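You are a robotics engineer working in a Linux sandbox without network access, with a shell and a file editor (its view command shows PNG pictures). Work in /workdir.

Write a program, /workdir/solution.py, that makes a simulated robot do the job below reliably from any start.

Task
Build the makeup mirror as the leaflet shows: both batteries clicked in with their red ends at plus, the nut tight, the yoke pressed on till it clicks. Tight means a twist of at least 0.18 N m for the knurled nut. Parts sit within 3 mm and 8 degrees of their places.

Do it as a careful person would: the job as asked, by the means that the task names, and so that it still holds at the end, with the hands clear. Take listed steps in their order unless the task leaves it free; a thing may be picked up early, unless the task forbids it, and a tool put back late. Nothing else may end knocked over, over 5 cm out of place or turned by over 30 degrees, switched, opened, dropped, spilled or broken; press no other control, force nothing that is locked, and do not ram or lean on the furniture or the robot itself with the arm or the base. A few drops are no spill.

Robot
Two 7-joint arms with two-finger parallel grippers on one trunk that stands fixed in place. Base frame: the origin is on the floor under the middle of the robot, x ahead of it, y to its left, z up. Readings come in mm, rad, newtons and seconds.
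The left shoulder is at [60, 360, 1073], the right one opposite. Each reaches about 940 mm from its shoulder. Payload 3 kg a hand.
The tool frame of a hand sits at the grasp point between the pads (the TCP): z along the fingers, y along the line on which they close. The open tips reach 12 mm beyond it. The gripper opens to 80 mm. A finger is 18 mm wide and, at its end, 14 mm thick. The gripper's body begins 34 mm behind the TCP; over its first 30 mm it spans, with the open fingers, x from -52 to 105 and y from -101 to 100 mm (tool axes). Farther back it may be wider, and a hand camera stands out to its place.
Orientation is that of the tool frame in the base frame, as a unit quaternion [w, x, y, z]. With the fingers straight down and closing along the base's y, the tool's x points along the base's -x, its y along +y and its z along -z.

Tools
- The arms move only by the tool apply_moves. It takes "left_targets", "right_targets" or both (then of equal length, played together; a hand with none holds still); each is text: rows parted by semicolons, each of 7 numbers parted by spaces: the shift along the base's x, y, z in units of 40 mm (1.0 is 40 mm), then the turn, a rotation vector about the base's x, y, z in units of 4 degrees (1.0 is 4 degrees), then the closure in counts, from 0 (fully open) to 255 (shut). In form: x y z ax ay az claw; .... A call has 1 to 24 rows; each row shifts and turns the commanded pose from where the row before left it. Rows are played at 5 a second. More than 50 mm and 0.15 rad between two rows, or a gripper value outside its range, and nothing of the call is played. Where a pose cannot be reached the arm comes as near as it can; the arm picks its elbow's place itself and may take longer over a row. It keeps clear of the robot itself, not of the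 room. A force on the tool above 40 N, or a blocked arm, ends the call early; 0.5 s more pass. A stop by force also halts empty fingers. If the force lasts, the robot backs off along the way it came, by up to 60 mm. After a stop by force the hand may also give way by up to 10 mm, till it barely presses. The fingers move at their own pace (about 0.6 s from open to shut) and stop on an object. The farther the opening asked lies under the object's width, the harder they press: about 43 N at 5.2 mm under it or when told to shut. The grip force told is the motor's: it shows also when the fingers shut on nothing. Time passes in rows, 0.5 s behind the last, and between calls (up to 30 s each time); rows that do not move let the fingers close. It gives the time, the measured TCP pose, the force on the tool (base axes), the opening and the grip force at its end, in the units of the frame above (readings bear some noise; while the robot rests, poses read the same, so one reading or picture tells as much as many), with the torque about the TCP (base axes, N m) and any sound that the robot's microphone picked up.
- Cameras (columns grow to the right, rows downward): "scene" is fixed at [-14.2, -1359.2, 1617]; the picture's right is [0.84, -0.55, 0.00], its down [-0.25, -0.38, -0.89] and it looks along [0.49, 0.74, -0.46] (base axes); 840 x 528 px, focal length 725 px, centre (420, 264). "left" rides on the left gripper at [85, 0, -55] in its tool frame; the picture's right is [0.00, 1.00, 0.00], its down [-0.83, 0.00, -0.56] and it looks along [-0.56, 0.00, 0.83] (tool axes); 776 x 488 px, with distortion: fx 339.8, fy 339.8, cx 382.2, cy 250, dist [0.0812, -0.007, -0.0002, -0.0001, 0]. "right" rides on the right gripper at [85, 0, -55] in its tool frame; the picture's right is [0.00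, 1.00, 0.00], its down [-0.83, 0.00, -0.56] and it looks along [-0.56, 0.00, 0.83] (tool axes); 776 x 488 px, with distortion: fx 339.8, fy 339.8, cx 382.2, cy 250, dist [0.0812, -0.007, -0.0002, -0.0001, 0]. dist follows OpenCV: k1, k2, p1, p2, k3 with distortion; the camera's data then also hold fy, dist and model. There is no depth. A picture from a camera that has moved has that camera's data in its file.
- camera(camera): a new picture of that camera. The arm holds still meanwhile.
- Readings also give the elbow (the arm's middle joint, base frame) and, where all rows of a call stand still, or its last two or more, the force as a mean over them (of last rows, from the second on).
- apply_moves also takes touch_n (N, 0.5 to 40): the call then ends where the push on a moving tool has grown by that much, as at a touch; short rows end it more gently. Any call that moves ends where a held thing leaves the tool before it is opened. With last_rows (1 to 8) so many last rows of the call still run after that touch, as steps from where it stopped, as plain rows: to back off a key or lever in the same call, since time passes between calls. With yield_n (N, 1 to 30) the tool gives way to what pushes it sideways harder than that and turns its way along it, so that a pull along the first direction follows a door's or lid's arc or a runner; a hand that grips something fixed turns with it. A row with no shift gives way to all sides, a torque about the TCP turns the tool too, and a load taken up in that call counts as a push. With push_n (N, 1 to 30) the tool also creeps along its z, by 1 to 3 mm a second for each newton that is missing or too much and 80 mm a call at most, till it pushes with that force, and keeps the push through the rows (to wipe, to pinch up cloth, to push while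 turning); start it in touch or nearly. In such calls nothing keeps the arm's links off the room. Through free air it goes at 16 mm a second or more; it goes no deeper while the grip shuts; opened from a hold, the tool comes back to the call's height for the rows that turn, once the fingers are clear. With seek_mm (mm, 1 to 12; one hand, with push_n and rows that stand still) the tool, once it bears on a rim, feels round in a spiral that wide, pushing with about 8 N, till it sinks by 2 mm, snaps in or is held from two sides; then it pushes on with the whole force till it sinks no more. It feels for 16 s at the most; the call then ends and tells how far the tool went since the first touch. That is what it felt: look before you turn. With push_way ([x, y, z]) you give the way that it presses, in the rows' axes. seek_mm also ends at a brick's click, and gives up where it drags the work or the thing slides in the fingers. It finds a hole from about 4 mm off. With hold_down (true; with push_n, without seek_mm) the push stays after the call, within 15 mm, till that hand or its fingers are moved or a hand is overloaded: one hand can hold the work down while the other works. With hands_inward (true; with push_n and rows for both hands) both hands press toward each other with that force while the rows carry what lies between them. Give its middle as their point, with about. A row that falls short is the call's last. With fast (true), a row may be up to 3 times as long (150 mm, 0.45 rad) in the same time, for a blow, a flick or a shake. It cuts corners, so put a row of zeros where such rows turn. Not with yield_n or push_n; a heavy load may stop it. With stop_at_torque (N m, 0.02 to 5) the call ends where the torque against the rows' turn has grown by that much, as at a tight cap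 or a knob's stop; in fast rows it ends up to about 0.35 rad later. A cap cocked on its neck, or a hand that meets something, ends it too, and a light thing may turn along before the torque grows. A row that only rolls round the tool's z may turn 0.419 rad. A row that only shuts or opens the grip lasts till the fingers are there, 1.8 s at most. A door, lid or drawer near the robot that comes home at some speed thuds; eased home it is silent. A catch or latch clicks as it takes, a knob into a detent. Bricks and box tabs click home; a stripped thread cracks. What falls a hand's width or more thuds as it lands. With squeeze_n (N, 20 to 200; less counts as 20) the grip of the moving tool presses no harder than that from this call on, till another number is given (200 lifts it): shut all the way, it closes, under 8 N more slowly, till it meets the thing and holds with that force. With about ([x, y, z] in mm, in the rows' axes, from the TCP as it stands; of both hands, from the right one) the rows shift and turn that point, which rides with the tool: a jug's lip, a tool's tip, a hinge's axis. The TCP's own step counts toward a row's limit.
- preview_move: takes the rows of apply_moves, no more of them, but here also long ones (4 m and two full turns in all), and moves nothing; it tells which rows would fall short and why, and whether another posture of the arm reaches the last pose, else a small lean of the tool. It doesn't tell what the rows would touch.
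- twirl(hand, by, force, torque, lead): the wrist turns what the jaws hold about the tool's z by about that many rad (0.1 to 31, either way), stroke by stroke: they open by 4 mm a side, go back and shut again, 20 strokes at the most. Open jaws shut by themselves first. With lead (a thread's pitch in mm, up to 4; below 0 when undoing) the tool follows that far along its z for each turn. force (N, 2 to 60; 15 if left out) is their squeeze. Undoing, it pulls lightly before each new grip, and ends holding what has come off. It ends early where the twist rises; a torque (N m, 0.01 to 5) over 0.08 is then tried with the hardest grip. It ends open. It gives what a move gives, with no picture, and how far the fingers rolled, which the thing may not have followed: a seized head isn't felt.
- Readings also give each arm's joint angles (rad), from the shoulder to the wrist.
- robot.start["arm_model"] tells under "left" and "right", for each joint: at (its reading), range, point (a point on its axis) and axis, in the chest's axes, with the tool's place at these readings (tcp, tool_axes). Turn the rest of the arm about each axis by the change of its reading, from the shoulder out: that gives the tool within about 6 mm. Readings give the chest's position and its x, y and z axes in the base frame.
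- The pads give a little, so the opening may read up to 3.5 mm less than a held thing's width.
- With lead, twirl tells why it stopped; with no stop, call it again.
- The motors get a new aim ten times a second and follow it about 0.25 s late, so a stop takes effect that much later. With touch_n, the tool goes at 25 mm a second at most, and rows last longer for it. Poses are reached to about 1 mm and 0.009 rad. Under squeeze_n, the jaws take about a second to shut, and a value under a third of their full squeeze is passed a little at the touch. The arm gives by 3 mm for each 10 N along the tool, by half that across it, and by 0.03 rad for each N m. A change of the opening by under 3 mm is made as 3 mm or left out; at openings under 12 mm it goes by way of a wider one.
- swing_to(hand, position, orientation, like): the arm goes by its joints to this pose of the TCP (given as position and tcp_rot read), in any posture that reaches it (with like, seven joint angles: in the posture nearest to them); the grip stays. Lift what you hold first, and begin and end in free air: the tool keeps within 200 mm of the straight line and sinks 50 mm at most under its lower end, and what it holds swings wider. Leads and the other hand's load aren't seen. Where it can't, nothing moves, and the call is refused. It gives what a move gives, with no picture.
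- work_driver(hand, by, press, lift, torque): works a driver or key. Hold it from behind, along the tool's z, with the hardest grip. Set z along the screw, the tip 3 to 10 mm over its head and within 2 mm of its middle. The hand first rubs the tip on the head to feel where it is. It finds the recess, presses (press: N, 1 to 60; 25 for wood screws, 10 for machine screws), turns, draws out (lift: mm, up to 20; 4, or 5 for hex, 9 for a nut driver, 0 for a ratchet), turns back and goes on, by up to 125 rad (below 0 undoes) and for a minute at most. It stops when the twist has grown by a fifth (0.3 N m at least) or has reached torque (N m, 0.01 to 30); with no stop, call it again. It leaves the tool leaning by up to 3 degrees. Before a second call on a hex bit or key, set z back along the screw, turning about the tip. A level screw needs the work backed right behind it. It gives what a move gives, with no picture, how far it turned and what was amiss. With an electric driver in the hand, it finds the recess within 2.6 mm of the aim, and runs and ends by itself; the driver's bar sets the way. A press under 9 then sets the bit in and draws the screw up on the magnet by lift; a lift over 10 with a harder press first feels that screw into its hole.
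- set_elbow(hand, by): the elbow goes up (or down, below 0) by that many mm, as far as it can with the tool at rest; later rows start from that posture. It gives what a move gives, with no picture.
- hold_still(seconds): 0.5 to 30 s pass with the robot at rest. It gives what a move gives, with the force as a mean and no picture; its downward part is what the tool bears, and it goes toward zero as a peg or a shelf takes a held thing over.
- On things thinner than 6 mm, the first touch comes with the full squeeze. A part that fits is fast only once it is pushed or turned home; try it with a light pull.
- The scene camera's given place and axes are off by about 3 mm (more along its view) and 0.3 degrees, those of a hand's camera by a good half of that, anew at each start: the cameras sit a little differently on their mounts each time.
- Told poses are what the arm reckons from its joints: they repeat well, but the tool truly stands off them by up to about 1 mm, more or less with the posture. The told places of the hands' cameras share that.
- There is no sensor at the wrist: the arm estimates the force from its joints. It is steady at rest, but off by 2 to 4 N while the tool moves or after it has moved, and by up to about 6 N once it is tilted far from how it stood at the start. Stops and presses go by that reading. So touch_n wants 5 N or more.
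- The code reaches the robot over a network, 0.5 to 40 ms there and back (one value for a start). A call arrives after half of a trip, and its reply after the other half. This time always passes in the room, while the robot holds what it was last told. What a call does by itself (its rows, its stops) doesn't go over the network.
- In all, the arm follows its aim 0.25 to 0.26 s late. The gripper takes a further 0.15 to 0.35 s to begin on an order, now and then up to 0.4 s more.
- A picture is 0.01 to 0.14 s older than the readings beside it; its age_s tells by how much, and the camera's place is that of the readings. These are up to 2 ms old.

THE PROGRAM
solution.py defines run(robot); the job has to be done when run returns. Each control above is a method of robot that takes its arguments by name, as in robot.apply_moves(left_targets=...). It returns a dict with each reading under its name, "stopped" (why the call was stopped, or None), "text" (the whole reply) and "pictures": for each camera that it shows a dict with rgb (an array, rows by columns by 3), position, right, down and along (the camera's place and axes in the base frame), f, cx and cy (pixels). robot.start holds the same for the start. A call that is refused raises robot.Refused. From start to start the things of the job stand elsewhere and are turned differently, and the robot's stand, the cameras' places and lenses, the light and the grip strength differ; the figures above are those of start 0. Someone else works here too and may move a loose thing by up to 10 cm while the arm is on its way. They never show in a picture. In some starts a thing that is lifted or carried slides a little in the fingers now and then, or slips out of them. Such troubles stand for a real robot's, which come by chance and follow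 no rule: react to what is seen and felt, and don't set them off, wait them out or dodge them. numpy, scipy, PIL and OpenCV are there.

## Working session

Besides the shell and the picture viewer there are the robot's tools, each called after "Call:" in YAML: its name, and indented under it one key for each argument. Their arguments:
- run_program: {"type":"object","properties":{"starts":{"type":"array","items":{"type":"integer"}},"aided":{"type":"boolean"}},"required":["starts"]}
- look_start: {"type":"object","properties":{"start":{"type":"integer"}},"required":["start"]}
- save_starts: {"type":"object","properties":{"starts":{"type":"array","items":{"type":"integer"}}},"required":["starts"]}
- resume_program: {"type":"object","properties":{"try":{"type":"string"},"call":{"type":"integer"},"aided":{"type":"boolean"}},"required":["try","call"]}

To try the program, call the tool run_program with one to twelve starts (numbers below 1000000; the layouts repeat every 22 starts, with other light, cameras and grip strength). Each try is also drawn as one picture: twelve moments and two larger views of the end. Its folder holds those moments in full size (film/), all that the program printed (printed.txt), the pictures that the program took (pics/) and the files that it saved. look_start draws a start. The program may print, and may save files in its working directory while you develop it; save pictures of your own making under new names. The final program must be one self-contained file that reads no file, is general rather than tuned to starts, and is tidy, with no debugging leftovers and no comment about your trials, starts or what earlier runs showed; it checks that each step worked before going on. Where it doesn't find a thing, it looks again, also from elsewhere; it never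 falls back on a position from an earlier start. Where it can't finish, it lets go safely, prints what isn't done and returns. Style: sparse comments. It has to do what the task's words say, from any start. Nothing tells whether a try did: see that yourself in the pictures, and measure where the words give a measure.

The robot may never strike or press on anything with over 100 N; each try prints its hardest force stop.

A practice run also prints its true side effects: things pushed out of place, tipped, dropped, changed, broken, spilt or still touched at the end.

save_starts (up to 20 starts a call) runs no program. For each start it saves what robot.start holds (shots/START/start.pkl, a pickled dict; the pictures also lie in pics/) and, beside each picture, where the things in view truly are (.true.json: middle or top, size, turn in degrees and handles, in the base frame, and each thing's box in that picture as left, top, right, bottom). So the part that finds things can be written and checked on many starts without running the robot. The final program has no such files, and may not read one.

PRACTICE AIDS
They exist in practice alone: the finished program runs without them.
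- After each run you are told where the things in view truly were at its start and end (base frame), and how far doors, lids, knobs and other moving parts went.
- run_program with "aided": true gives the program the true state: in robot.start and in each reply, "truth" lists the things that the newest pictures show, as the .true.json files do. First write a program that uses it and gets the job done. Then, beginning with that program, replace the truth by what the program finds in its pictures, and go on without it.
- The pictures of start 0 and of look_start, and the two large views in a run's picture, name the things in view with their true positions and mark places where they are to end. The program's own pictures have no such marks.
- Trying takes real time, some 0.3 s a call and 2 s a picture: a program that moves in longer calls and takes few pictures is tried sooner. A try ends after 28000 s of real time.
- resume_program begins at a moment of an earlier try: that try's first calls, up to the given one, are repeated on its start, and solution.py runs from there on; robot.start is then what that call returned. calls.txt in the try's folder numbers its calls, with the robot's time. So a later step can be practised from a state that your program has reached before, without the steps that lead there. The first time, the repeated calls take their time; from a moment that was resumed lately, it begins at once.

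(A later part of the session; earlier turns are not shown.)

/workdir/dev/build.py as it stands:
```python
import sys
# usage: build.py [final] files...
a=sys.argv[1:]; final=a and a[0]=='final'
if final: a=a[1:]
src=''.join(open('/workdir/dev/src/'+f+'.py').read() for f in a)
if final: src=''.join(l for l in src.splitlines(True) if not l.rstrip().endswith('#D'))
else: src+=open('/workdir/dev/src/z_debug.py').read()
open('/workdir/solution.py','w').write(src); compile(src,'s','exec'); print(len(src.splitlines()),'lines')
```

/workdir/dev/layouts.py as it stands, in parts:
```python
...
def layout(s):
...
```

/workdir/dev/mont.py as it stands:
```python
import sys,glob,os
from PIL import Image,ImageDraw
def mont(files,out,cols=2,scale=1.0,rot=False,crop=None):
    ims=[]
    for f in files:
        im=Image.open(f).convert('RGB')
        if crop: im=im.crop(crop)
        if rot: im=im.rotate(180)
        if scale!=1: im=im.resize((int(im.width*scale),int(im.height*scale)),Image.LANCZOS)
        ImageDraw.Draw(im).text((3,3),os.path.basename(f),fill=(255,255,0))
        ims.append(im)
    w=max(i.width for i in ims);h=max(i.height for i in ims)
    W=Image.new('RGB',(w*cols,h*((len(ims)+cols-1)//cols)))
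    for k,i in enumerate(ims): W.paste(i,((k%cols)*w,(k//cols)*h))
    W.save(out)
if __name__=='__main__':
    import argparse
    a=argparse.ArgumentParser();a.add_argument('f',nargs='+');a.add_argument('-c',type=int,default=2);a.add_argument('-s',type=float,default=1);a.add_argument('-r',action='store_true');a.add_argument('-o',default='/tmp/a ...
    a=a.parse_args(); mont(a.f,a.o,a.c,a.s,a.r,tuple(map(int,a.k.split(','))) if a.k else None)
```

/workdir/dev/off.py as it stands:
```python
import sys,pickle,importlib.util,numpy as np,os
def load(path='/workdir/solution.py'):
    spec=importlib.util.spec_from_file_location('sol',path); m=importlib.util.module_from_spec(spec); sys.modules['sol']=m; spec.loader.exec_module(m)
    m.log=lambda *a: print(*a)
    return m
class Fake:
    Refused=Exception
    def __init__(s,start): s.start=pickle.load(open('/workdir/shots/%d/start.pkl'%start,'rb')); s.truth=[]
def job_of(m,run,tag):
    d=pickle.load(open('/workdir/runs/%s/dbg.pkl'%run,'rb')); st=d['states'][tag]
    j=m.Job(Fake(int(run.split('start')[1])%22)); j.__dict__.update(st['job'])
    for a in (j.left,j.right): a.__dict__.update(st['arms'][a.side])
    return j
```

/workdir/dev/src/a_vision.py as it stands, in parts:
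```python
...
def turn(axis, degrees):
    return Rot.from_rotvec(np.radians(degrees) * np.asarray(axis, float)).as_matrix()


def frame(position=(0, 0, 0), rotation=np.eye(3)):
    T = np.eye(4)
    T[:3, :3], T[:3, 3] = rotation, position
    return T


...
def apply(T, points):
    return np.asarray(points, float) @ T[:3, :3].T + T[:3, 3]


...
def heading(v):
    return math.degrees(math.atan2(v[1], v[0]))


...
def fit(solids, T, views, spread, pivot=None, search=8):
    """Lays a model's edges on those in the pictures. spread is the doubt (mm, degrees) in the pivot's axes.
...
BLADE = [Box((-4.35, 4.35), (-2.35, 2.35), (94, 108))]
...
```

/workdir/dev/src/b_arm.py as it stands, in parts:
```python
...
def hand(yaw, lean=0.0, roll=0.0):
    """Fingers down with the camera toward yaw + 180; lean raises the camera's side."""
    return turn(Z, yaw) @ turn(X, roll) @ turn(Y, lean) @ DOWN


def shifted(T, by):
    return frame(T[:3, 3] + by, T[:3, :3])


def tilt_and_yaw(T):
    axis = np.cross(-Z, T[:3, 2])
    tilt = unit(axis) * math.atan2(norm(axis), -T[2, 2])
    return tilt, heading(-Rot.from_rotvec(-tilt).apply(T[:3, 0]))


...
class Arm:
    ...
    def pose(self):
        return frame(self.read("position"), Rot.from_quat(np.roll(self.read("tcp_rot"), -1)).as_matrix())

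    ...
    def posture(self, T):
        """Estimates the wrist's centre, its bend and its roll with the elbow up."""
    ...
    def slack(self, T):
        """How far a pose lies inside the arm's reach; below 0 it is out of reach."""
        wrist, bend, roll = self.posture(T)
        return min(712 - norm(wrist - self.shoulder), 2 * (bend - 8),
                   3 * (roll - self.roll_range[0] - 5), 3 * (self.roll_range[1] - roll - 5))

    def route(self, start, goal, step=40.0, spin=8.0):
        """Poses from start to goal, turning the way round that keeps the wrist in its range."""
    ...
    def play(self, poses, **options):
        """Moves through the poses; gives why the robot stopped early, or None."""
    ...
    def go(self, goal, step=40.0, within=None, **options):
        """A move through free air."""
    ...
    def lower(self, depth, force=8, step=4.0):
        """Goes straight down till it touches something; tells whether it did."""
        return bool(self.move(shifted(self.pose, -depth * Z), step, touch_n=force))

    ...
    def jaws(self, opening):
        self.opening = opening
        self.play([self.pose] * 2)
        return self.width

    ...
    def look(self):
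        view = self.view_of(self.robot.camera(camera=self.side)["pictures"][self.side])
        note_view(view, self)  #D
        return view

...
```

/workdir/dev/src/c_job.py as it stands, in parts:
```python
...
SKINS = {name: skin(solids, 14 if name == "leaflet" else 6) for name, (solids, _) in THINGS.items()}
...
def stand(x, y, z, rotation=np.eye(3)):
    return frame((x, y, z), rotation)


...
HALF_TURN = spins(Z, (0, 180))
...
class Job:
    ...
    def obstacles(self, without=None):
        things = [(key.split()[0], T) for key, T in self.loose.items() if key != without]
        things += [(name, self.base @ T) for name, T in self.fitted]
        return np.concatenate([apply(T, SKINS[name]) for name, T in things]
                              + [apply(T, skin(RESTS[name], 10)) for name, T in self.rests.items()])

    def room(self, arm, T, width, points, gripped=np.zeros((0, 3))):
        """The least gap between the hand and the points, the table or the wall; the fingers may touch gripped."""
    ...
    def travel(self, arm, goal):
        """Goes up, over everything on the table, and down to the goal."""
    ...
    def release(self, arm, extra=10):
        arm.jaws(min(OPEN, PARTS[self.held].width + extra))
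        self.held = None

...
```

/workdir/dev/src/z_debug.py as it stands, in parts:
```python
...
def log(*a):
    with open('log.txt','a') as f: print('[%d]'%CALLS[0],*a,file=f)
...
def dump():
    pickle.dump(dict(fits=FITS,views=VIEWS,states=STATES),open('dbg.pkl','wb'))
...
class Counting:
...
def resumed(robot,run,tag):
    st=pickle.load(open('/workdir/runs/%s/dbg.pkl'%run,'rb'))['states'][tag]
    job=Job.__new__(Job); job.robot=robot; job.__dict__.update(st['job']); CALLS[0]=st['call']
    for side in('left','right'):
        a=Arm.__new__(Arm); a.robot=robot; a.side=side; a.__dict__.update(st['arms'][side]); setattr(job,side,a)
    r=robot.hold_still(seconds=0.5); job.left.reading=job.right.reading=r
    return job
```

```bash
cd /workdir; dev/lg 019
```

```text
[210]   mv r t418 2 (668.9 -214.9 850.0) y27 e (-0.7 -0.7 -1.2) 0.3 F (1.5 0.4 1.0) Tz 0.19 w36.7  
[211]   mv r t420 4 (669.0 -214.6 850.4) y35 e (0.1 0.3 0.4) 0.2 F (0.6 1.0 -0.3) Tz 0.01 w36.7  
[212]   mv r t422 8 (668.3 -214.5 960.1) y35 e (-0.7 0.1 -0.3) 0.2 F (0.4 0.3 -1.3) Tz -0.15 w36.7  
[213]   mv r t423 2 (668.4 -214.6 959.9) y35 e (0.1 -0.1 -0.2) 0.1 F (0.4 0.3 -1.3) Tz -0.14 w79.7  
[214] look r ..|yoke (670 -214 880) y-165 t0
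[214] stack 0.69 base (669.4 -213.7 741.0) -165.1 err (-0.6 0.1 1.5) yaw -1.1
[214] ===== yoke2
[214] plan right head 0.3 yaw 99 tilt 0
[214] travel [0]
[215]   mv r t427 13 (774.5 -491.8 932.4) y99 e (0.8 0.3 0.9) 0.3 F (0.0 0.5 0.9) Tz -0.09 w79.7  
[216] look r head (774 -492 813) y-81 t0
[216] measure 0.73 head (772.6 -492.8 812.3) 99.5 err (-1.4 -0.8 -0.7) yaw 0.5
[217]   mv r t428 5 (772.8 -492.5 883.0) y99 e (0.2 0.3 -0.5) 0.2 F (1.3 1.0 2.5) Tz 0.05 w79.7  
[218] look r head (774 -492 813) y-81 t0
[218] measure 0.75 head (772.7 -492.7 812.6) 99.5 err (-1.3 -0.7 -0.4) yaw 0.5
[219]   mv r t430 2 (772.9 -492.6 883.0) y99 e (0.1 -0.1 0.0) 0.0 F (1.7 1.1 2.1) Tz 0.05 w49.6  
[220]   mv r t432 7 (772.7 -492.9 861.8) y99 e (0.0 -0.2 0.3) 0.2 F (0.2 1.2 1.8) Tz 0.01 w49.6 touch_n=10 
[221]   mv r t433 2 (772.7 -493.0 861.5) y99 e (0.0 -0.1 -0.3) 0.4 F (2.2 1.0 0.9) Tz -0.07 w16.0  
[222]   mv r t435 5 (772.1 -492.9 891.2) y99 e (-0.6 0.1 -0.3) 0.1 F (0.7 1.3 -2.7) Tz -0.14 w16.0  
[223] look r head (772 -493 843) y-81 t0
[223] hold head 0.75 (1.2 0.0 0.1 0.3 -1.5 0.2)
[223] travel [0]
[225]   mv r t441 25 (669.3 -214.2 1014.4) y-165 e (0.8 0.7 0.2) 0.2 F (1.1 -0.1 0.1) Tz -0.01 w16.0  
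[226] look r ..|yoke (670 -214 880) y-165 t0
[226] hold head 0.74 (-0.2 0.0 0.1 -0.2 0.5 -0.0)
[226] stack 0.86 base (669.3 -215.1 741.2) -165.0 err (-0.5 -1.3 1.7) yaw -1.0
[227]   mv r t442 1 (669.3 -215.6 1014.1) y-165 e (0.2 0.4 -0.4) 0.6 F (0.0 0.5 -0.9) Tz -0.07 w16.0  
[228]   mv r t442 1 (669.0 -216.7 999.9) y-165 e (-0.1 -0.7 0.4) 0.5 F (0.2 1.3 0.4) Tz 0.01 w16.0  
[229]   mv r t443 1 (668.9 -215.3 989.1) y-165 e (-0.2 0.7 -0.4) 0.3 F (1.1 0.0 0.5) Tz 0.10 w16.0  
[230] look r ..|yoke (670 -214 880) y-165 t0
[231]   mv r t446 16 (669.1 -214.6 968.7) y-165 e (0.2 0.7 7.6) 0.2 F (3.3 1.3 0.9) Tz -0.02 w16.0 touch_n=8 ['stopped in row 15: touch
[231] left to go 1.2
[232] look r ..|yoke (670 -214 880) y-165 t0
[233]   mv r t450 17 (669.4 -214.5 968.2) y-165 e (0.3 0.1 14.5) 0.2 F (3.2 1.1 2.1) Tz -0.04 w16.0 touch_n=20 ['stopped in row 13: touch
[233] left to go 0.7
[234]   mv r t451 2 (668.7 -215.4 967.5) y-165 e (-0.7 -0.9 -0.7) 0.0 F (1.1 0.5 0.4) Tz 0.02 w46.1  
[235]   mv r t452 4 (668.3 -216.1 1017.3) y-165 e (-0.4 -0.7 -0.2) 0.0 F (1.9 0.6 -0.8) Tz -0.23 w46.1  
[236] look r ..|yoke (670 -214 880) y-165 t0
[236] ===== head
```

```bash
cd /workdir; ls runs/019_start3/pics runs/019_start3/film | tr '\n' ' '; python3 dev/mont.py $(ls runs/019_start3/pics/*right.png | tail -4) -c 2 -s 0.9
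```

```text
runs/019_start3/film: 00_377s.png 01_377s.png 02_398s.png 03_398s.png 04_398s.png 05_420s.png 06_420s.png 07_442s.png 08_442s.png 09_442s.png 10_452s.png 11_452s.png  runs/019_start3/pics: 247_right.json 247_right.png 254_right.json 254_right.png 256_right.json 256_right.png 258_right.json 258_right.png 263_right.json 263_right.png 266_right.json 266_right.png 271_right.json 271_right.png 273_right.json 273_right.png 277_right.json 277_right.png 
```

View /tmp/a.png

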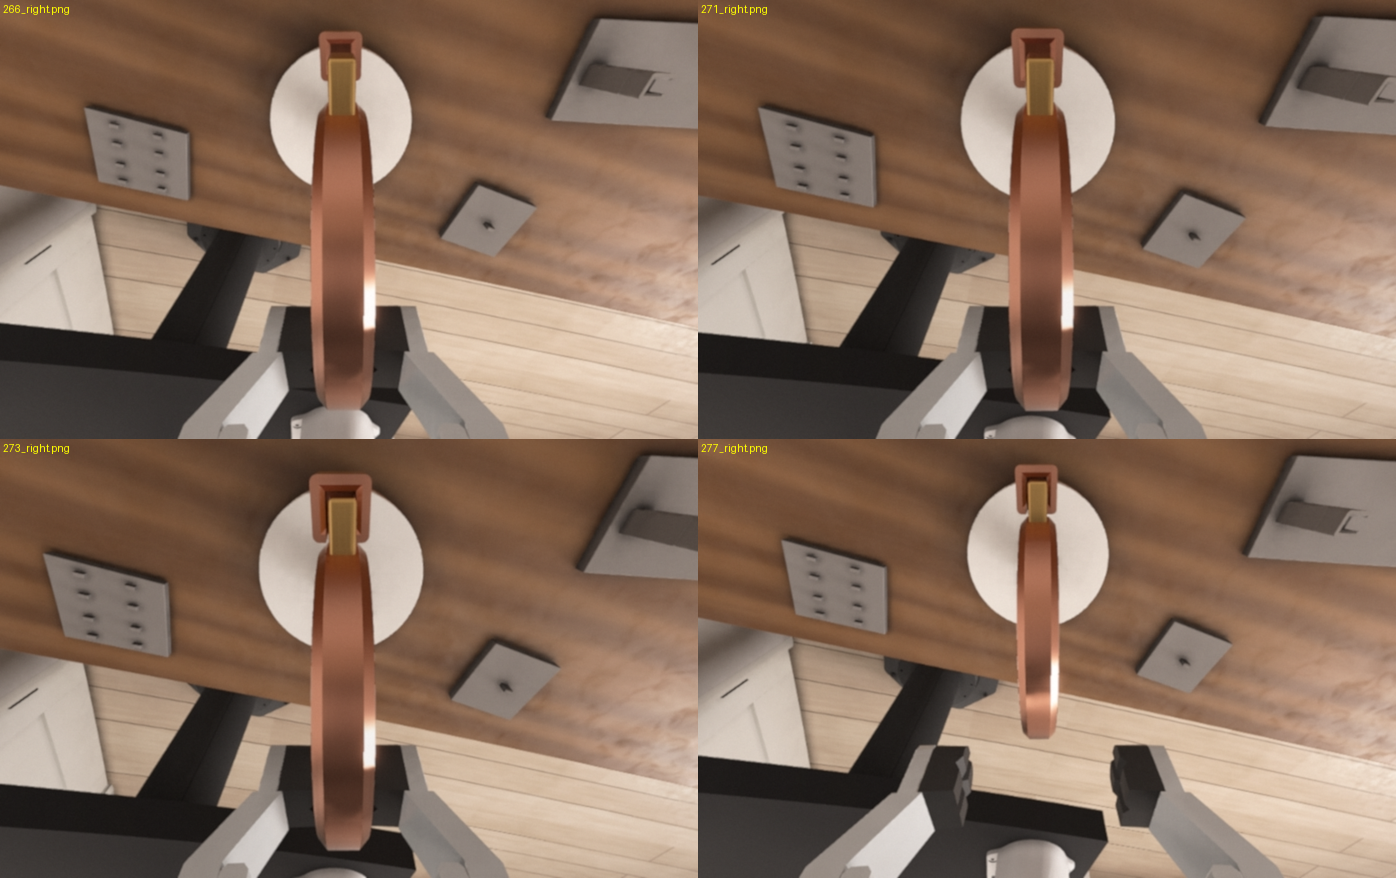

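View /workdir/runs/019_start3/film.png

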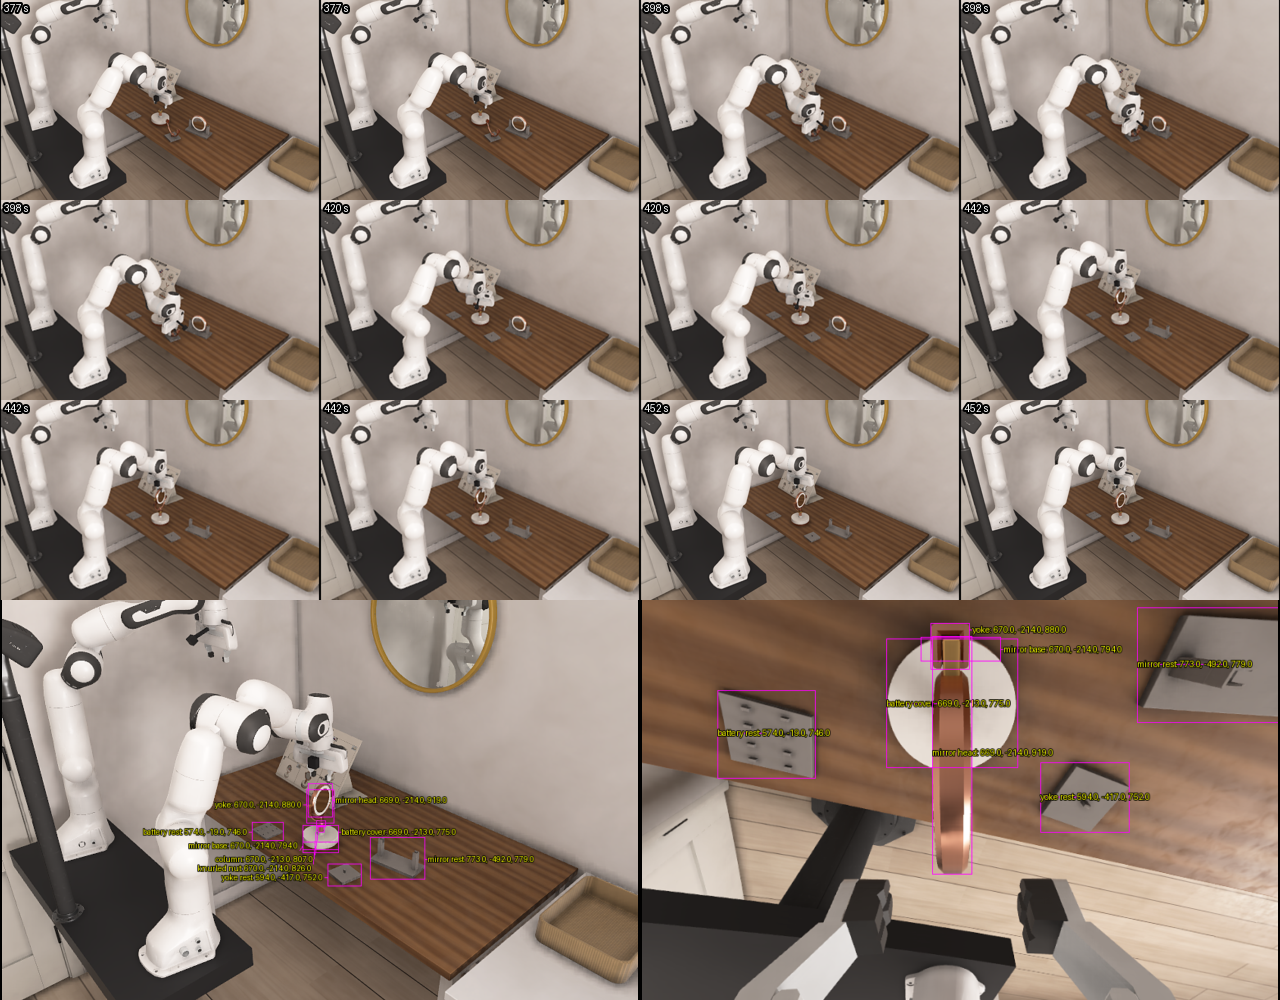

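```bash
cd /workdir
cat dev/layouts.py | head -30; cat > /tmp/t.py <<'EOF'
import sys; sys.path.insert(0,'/workdir/dev')
from layouts import *
import numpy as np
for s in range(22):
    L=layout(s); out=[]
    for k,t in L.items():
        if 'rest' in k: continue
        c=np.array(t['centre']); d=np.hypot(c[0]-60,c[1]+360)
        out.append('%s(%d,%d%s)%d'%(k.split()[-1][:3],c[0],c[1],'' if any(n in k for n in('cover','nut','column')) else ',%d'%t['yaw'],d))
    print(s,' '.join(sorted(out)))
EOF
python3 /tmp/t.py
```

```text
import json,numpy as np
def layout(s):
    th={}
    for k in (s%22,s%22+22):
        if k>39: continue
        for c in ['scene','left','right']:
            for t in json.load(open(f'/workdir/shots/{k}/pics/000_{c}.true.json'))['things']:
                n=t['name']
                if n=='battery': n='b%d'%(t['yaw']>0)
                th[n]=t
    return th
0 b0(648,5,-93)692 b1(692,3,87)728 bas(769,-129,3)745 col(647,-167)617 cov(863,87)919 hea(913,-521,-76)868 nut(702,102)790 yok(637,-433,-58)581
1 b0(575,-55,-98)598 b1(619,-61,82)633 bas(669,-235,-49)621 col(512,-134)505 cov(739,-45)748 hea(798,-518,-57)754 nut(547,40)630 yok(644,-562,-73)617
2 b0(485,14,-94)566 b1(529,10,86)597 bas(740,-76,-114)736 col(597,-88)601 cov(643,217)820 hea(770,-533,-81)730 nut(756,86)826 yok(582,-342,-100)522
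3 b0(552,-18,-90)599 b1(596,-18,90)635 bas(674,-212,-101)631 col(566,-121)559 cov(723,17)762 hea(774,-492,-81)726 nut(590,173)751 yok(596,-417,-103)539
4 b0(578,15,-103)639 b1(621,5,77)669 bas(767,-266,-167)713 col(610,-154)587 cov(770,29)809 hea(787,-490,-59)738 lea(987,81,-92)1026 nut(738,306)950 yok(613,-415,-116)555
5 b0(596,-61,-86)613 b1(640,-57,94)654 bas(666,-227,-177)620 col(763,-1)789 cov(837,-140)807 hea(953,-515,-89)906 nut(753,88)825 yok(733,-456,-106)679
6 b0(620,74,-82)708 b1(664,81,98)747 bas(791,-170,149)755 col(664,167)801 cov(853,37)886 hea(960,-403,-62)901 nut(654,258)857 yok(625,-434,-86)569
7 b0(663,19,-53)712 b1(698,45,127)755 bas(783,-191,-130)742 col(785,50)832 cov(680,264)879 hea(837,-406,-69)778 lea(967,179,-100)1055 nut(548,128)690 yok(582,-273,-78)529
8 b0(527,0,-106)589 b1(570,-12,74)617 bas(692,-198,173)652 col(738,-12)762 cov(755,148)860 hea(838,-478,-123)786 nut(677,328)924 yok(633,-388,-59)573
9 b0(555,45,-78)639 b1(598,54,102)678 bas(770,76,-2)833 col(672,-52)685 cov(753,308)962 hea(730,-387,-94)670 nut(594,298)847 yok(586,-416,-89)528
10 b0(571,15,-94)633 b1(615,12,86)668 bas(738,-208,2)694 col(643,-235)596 cov(781,87)848 hea(847,-400,-98)788 nut(667,197)823 yok(610,-363,-118)550
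11 b0(586,112,-106)706 b1(629,101,74)732 bas(691,-214,-147)647 col(675,206)835 cov(500,-159)483 hea(704,-482,-88)655 lea(918,128,-95)987 nut(576,224)779 yok(542,-436,-104)487
12 b0(629,99,-119)731 b1(667,78,61)748 bas(698,-190,-177)660 col(637,-59)650 cov(699,260)890 hea(695,-435,-62)639 nut(525,221)744 yok(525,-286,-98)470
13 b0(633,33,-62)694 b1(672,53,118)738 bas(781,-97,-90)767 col(631,170)779 cov(860,74)910 hea(842,-460,-58)788 nut(678,314)914 yok(627,-371,-58)567
14 b0(693,65,-126)762 b1(729,39,54)778 bas(772,-267,180)718 col(784,-86)774 cov(603,-152)581 hea(831,-477,-90)779 lea(931,174,-104)1021 nut(562,210)759 yok(629,-481,-60)581
15 b0(530,31,-79)611 b1(573,39,101)649 bas(641,-152,-47)617 col(655,125)767 cov(662,231)843 hea(774,-482,-65)724 lea(972,-47,-74)964 nut(535,229)756 yok(609,-336,-109)549
16 b0(648,1,-81)689 b1(692,8,99)731 bas(803,-191,-25)761 col(594,-128)582 cov(805,113)882 hea(883,-429,-120)825 nut(693,161)819 yok(696,-512,-107)653
17 b0(611,38,-67)679 b1(652,55,113)722 bas(808,-117,-160)786 col(684,318)921 cov(803,77)861 hea(894,-333,-116)834 nut(736,289)937 yok(615,-342,-104)555
18 b0(679,-38,-126)697 b1(715,-64,54)718 bas(715,-262,-121)662 col(622,82)714 cov(728,106)814 hea(841,-520,-79)797 nut(621,222)808 yok(667,-481,-88)618
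19 b0(590,42,-63)665 b1(629,62,117)708 bas(777,-179,-93)739 col(749,159)862 cov(776,5)803 hea(775,-379,-102)715 nut(670,221)842 yok(573,-418,-90)516
20 b0(608,49,-112)683 b1(649,32,68)707 bas(704,-151,-80)677 col(730,2)761 cov(631,263)845 hea(816,-497,-88)768 nut(779,102)854 yok(651,-500,-59)607
21 b0(671,82,-105)754 b1(714,70,75)782 bas(733,-159,57)702 col(535,231)758 cov(718,243)892 hea(750,-467,-80)698 nut(546,159)711 yok(618,-383,-73)558
```

```bash
cd /workdir; cat >> dev/off.py <<'EOF'
def true_job(m,s):
    import layouts
    L=layouts.layout(s); j=m.Job(Fake(s)); j.wall=520.
    def P(n,z): t=L[n]; return m.frame((*t['centre'][:2],z),m.turn(m.Z,t['yaw']))
    j.loose={'base':P('mirror base',740),'cover':P('battery cover',740),'column':P('column',740),'nut':P('knurled nut',740),'yoke':P('yoke',752),'head':P('mirror head',813),'battery 1':P('b0',755),'battery 2':P('b1',755)}
    j.rests={'yoke':j.loose['yoke'],'head':j.loose['head'],'battery':P('battery rest',755)}
    f='/workdir/dev/leaflets.pkl'
    if os.path.exists(f) and s%22 in pickle.load(open(f,'rb')): j.loose['leaflet']=pickle.load(open(f,'rb'))[s%22]
    return j
EOF
cat > /tmp/t.py <<'EOF'
import sys,time; sys.path.insert(0,'/workdir/dev')
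from off import *
m=load(); globals().update({k:v for k,v in vars(m).items() if not k.startswith('__')})
for s in (0,5,6,8,10,13,16,17,18):
    j=true_job(m,s); arm=j.right; T=j.loose['head']; pts=j.obstacles('head'); out=[]
    for roll in (0,4,8,12,20,30):
        best=(-999,)
        for sg in (1,-1):
          for spin in HALF_TURN:
            for lean in range(-60,76,5):
              for at in (0,10,20,30,40):
                for sa in (1,-1):
                  p=T@spin@frame(turn(Y,sa*at)@(0,0,47),hand(0,lean,sg*roll))
                  sl=min(arm.slack(p),arm.slack(shifted(p,20*Z)))
                  if sl>best[0] and j.room(arm,p,40+roll,pts,apply(T,SKINS['head']))>0: best=(sl,lean,sa*at,tilt_and_yaw(p)[1])
        out.append('r%d: %s'%(roll,' '.join('%.0f'%v for v in best)))
    print(s,' | '.join(out))
EOF
python3 /tmp/t.py
```

```text
0 r0: -17 -55 -40 -76 | r4: -10 -50 -40 -78 | r8: -3 -40 -40 -79 | r12: 5 -35 -40 -80 | r20: 19 -25 -40 -80 | r30: 28 -10 -30 -79
5 r0: -93 -30 -40 -89 | r4: -81 -25 -40 -90 | r8: -69 -20 -40 -90 | r12: -57 -20 -40 -91 | r20: -35 -15 -40 -92 | r30: -13 -10 -40 -92
6 r0: -31 -60 -40 -62 | r4: -26 -55 -40 -64 | r8: -19 -50 -40 -66 | r12: -13 -45 -40 -67 | r20: -2 -35 -40 -68 | r30: 10 -25 -40 -69
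8 r0: 52 40 40 -123 | r4: 60 35 40 -122 | r8: 67 35 40 -120 | r12: 71 45 40 -118 | r20: 75 55 40 -113 | r30: 79 60 40 -105
10 r0: 15 10 30 -98 | r4: 28 5 40 -98 | r8: 42 5 40 -98 | r12: 54 5 30 -97 | r20: 61 20 -30 78 | r30: 65 30 -20 74
13 r0: 82 65 40 122 | r4: 85 65 40 119 | r8: 87 70 40 116 | r12: 89 70 40 114 | r20: 76 65 40 109 | r30: 67 10 -40 -55
16 r0: 20 50 40 -120 | r4: 27 -40 -40 61 | r8: 35 -35 -40 63 | r12: 43 30 40 -117 | r20: 51 40 40 -113 | r30: 54 50 40 -106
17 r0: 19 55 40 -116 | r4: 26 45 40 -114 | r8: 32 -40 -40 67 | r12: 39 -30 -40 67 | r20: 48 40 40 -109 | r30: 50 50 40 -102
18 r0: 39 40 40 101 | r4: 48 35 40 100 | r8: 57 30 40 99 | r12: 63 35 40 97 | r20: 66 50 40 92 | r30: 71 55 40 85
```

```bash
cd /workdir; cat > dev/src/x2.py <<'EOF'

def run(robot):
    robot=Counting(robot); job=resumed(robot,'018_start3','yoke'); arm=job.right
    try:
        job.release(arm,16); job.fitted.append(('yoke',stand(0,0,94)))
        arm.go(frame(arm.pose[:3,3],turn(Z,8)@arm.pose[:3,:3])); arm.go(shifted(arm.pose,110*Z),step=20); arm.jaws(80)
        H=job.loose['head']; out=H[:3,1]*np.sign(H[0,1]); yaw=heading(-out)
        def truth():
            arm.look(); log([(t['name'],t['centre'],t['yaw'],t['tilt']) for t in robot.truth if t['name'] in('mirror head','mirror rest')])
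        P=frame((*(H[:2,3]-39*out[:2]),752+15),hand(yaw,45))
        log('slack',arm.slack(P),'room',job.room(arm,shifted(P,3*Z),40,job.obstacles()),arm.posture(P))
        arm.opening=40
        job.travel(arm,shifted(P,12*Z)); truth()
        arm.lower(18,6,2)
        for d,f in((-40,12),(40,12),(-40,6),(40,20)):
            arm.play([arm.pose]*4+arm.route(arm.pose,shifted(arm.pose,d*out),6),push_n=f,push_way=[0,0,-1]); truth()
        arm.go(shifted(arm.pose,20*Z)); truth()
    except Exception: log(traceback.format_exc()); print(traceback.format_exc()[-600:])
    dump()
EOF
python3 dev/build.py a_vision a2_parts b_arm c_job x2
```

```text
1120 lines
```

Call:
resume_program:
  try: "018_start3"
  call: 208
  aided: true

```text
start 3: the program ran to its end; ended at 446 s after 19 calls; force stops 2, the hardest at 40 N; side effects: none; picture: runs/020_start3/film.png
truly, at the start (base frame, mm): mirror base middle [674.0, -212.0, 794.0], turned -101.0 degrees; battery cover middle [723.0, 16.0, 759.0], turned -101.0 degrees; column middle [566.0, -121.0, 752.0], turned 26.0 degrees; mirror head middle [774.0, -492.0, 813.0], turned -81.0 degrees; battery middle [552.0, -18.0, 755.0], turned -90.0 degrees; battery middle [596.0, -18.0, 755.0], turned 90.0 degrees; knurled nut middle [590.0, 173.0, 746.0], turned -120.0 degrees; yoke middle [596.0, -417.0, 797.0], turned -103.0 degrees; yoke rest middle [596.0, -417.0, 752.0], turned -103.0 degrees; mirror rest middle [774.0, -492.0, 779.0], turned -81.0 degrees; battery rest middle [574.0, -18.0, 746.0], turned -90.0 degrees
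truly, at the end (base frame, mm): mirror base middle [670.0, -214.0, 794.0], turned -164.0 degrees; battery cover middle [670.0, -213.0, 775.0], turned -161.0 degrees; column middle [670.0, -213.0, 807.0], turned -46.0 degrees; mirror head middle [774.0, -492.0, 813.0], turned -81.0 degrees; knurled nut middle [670.0, -214.0, 826.0], turned 140.0 degrees; yoke middle [670.0, -214.0, 880.0], turned -165.0 degrees; mirror rest middle [774.0, -492.0, 779.0], turned -81.0 degrees; yoke rest middle [594.0, -417.0, 752.0], turned -97.0 degrees
```

```bash
cd /workdir; dev/lg 020 slack 220
```

```text
[213] slack -74.08115736460124 room 3.1765063582548834 (array([ 539.59883771, -564.87903193,  856.1302843 ]), -29.04057868230062, np.float64(-156.91070845501963))
[213] travel [0]
[215]   mv r t432 37 (733.8 -498.6 779.6) y-171 e (-1.3 -0.2 0.6) 0.6 F (1.0 -0.6 1.6) Tz 0.01 w39.8  
[216] look r head (774 -492 813) y-81 t0
[216] [('mirror head', [774.0, -492.0, 813.0], -81.0, 0), ('mirror rest', [774.0, -492.0, 779.0], -81.0, 0)]
[217]   mv r t434 11 (733.2 -498.8 767.3) y-171 e (-0.6 -0.2 5.7) 0.2 F (1.9 -0.6 2.4) Tz 0.04 w39.6 touch_n=6 ['stopped in row 10: touch
[218]   mv r t437 13 (700.8 -502.8 755.1) y-171 e (7.1 2.4 -12.3) 0.8 F (12.5 1.1 12.8) Tz 0.01 w39.6 push_n=12  
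[219] look r head (774 -492 813) y-81 t0
[219] [('mirror head', [774.0, -492.0, 813.0], -81.0, 0), ('mirror rest', [774.0, -492.0, 779.0], -81.0, 0)]
[220]   mv r t439 13 (700.3 -504.0 755.1) y-171 e (-40.0 -7.6 0.1) 1.0 F (0.3 -0.7 3.6) Tz -0.02 w39.4 push_n=12  ['stopped in row 9: the force on the tool passed its limit at 40 N (the readings are from after the stop);
[221] look r head (774 -492 813) y-81 t0
[221] [('mirror head', [774.0, -492.0, 813.0], -81.0, 0), ('mirror rest', [774.0, -492.0, 779.0], -81.0, 0)]
[222]   mv r t443 13 (665.4 -508.7 755.2) y-171 e (4.6 1.7 0.0) 0.5 F (8.1 1.7 8.3) Tz -0.11 w39.8 push_n=6  
[223] look r head (774 -492 813) y-81 t0
[223] [('mirror head', [774.0, -492.0, 813.0], -81.0, 0), ('mirror rest', [774.0, -492.0, 779.0], -81.0, 0)]
[224]   mv r t445 13 (666.5 -510.2 755.1) y-171 e (-38.4 -7.9 -0.0) 0.9 F (-1.8 1.7 5.7) Tz -0.13 w39.4 push_n=20  ['stopped in row 9: the force on the tool passed its limit at 40 N (the readings are from after the stop)
[225] look r head (774 -492 813) y-81 t0
[225] [('mirror head', [774.0, -492.0, 813.0], -81.0, 0), ('mirror rest', [774.0, -492.0, 779.0], -81.0, 0)]
[226]   mv r t446 1 (666.7 -509.8 773.8) y-171 e (0.2 0.4 -1.3) 0.1 F (1.4 0.7 -0.2) Tz -0.13 w39.8  
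[227] look r head (774 -492 813) y-81 t0
[227] [('mirror head', [774.0, -492.0, 813.0], -81.0, 0), ('mirror rest', [774.0, -492.0, 779.0], -81.0, 0)]
```

```bash
cd /workdir; sed -i 's/-39\*out\[:2\]/-29*out[:2]/; s/hand(yaw,45))/hand(yaw,52))/; s/for d,f in ((-40,12),(40,12),(-40,6),(40,20))/for d,f in ((-30,12),(30,12),(-30,6),(30,6))/' dev/src/x2.py; python3 dev/build.py a_vision a2_parts b_arm c_job x2
```

```text
1120 lines
```

Call:
resume_program:
  try: "018_start3"
  call: 208
  aided: true

```text
start 3: the program ran to its end; ended at 450 s after 20 calls; force stops 2, the hardest at 40 N; side effects: none; picture: runs/021_start3/film.png
truly, at the start (base frame, mm): mirror base middle [674.0, -212.0, 794.0], turned -101.0 degrees; battery cover middle [723.0, 16.0, 759.0], turned -101.0 degrees; column middle [566.0, -121.0, 752.0], turned 26.0 degrees; mirror head middle [774.0, -492.0, 813.0], turned -81.0 degrees; battery middle [552.0, -18.0, 755.0], turned -90.0 degrees; battery middle [596.0, -18.0, 755.0], turned 90.0 degrees; knurled nut middle [590.0, 173.0, 746.0], turned -120.0 degrees; yoke middle [596.0, -417.0, 797.0], turned -103.0 degrees; yoke rest middle [596.0, -417.0, 752.0], turned -103.0 degrees; mirror rest middle [774.0, -492.0, 779.0], turned -81.0 degrees; battery rest middle [574.0, -18.0, 746.0], turned -90.0 degrees
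truly, at the end (base frame, mm): mirror base middle [670.0, -214.0, 794.0], turned -164.0 degrees; battery cover middle [670.0, -213.0, 775.0], turned -161.0 degrees; column middle [670.0, -213.0, 807.0], turned -46.0 degrees; mirror head middle [774.0, -492.0, 813.0], turned -81.0 degrees; knurled nut middle [670.0, -214.0, 826.0], turned 140.0 degrees; yoke middle [670.0, -214.0, 880.0], turned -165.0 degrees; mirror rest middle [774.0, -492.0, 779.0], turned -81.0 degrees; yoke rest middle [594.0, -417.0, 752.0], turned -97.0 degrees
```

```bash
cd /workdir; dev/lg 021 slack 200 | grep -v look
```

```text
[213] slack -89.84515914971368 room 4.722755458992178 (array([ 536.50372865, -555.30640309,  827.85404135]), -36.92257957485684, np.float64(-163.78925295351428))
[213] travel [-27, -31, -63, -27]
[216]   mv r t436 55 (745.6 -496.2 779.5) y-171 e (0.6 0.6 0.5) 0.3 F (1.2 -0.8 1.4) Tz 0.16 w39.8  
[217] [('mirror head', [774.0, -492.0, 813.0], -81.0, 0), ('mirror rest', [774.0, -492.0, 779.0], -81.0, 0)]
[218]   mv r t439 11 (746.0 -496.3 766.8) y-171 e (0.4 -0.1 5.3) 0.0 F (1.2 0.6 1.6) Tz -0.08 w39.8 touch_n=6 ['stopped in row 11: touch
[219]   mv r t442 13 (709.0 -502.2 754.6) y-171 e (2.5 0.5 -12.3) 0.4 F (6.3 0.7 7.3) Tz -0.09 w39.8 push_n=12  
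[220] [('mirror head', [774.0, -492.0, 813.0], -81.0, 0), ('mirror rest', [774.0, -492.0, 779.0], -81.0, 0)]
[221]   mv r t444 13 (713.0 -501.8 754.7) y-171 e (-35.5 -6.0 0.2) 0.4 F (-0.1 0.7 3.4) Tz -0.08 w39.8 push_n=12  ['stopped in row 9: the force on the tool passed its limit at 40 N (the readings are f
[222] [('mirror head', [774.0, -492.0, 813.0], -81.0, 0), ('mirror rest', [774.0, -492.0, 779.0], -81.0, 0)]
[223]   mv r t447 13 (676.5 -508.0 754.6) y-171 e (3.0 0.2 -0.2) 0.4 F (6.4 2.0 5.2) Tz -0.21 w39.8 push_n=6  
[224] [('mirror head', [774.0, -492.0, 813.0], -81.0, 0), ('mirror rest', [774.0, -492.0, 779.0], -81.0, 0)]
[225]   mv r t449 13 (677.1 -509.6 754.6) y-171 e (-38.9 -8.0 0.1) 0.7 F (-1.7 2.0 4.9) Tz -0.23 w39.6 push_n=20  ['stopped in row 9: the force on the tool passed its limit at 40 N (the readings are f
[226] [('mirror head', [774.0, -492.0, 813.0], -81.0, 0), ('mirror rest', [774.0, -492.0, 779.0], -81.0, 0)]
[227]   mv r t450 1 (677.5 -509.3 774.3) y-171 e (0.4 0.3 -0.3) 0.2 F (1.1 0.4 0.0) Tz -0.10 w39.8  
[228] [('mirror head', [774.0, -492.0, 813.0], -81.0, 0), ('mirror rest', [774.0, -492.0, 779.0], -81.0, 0)]
```

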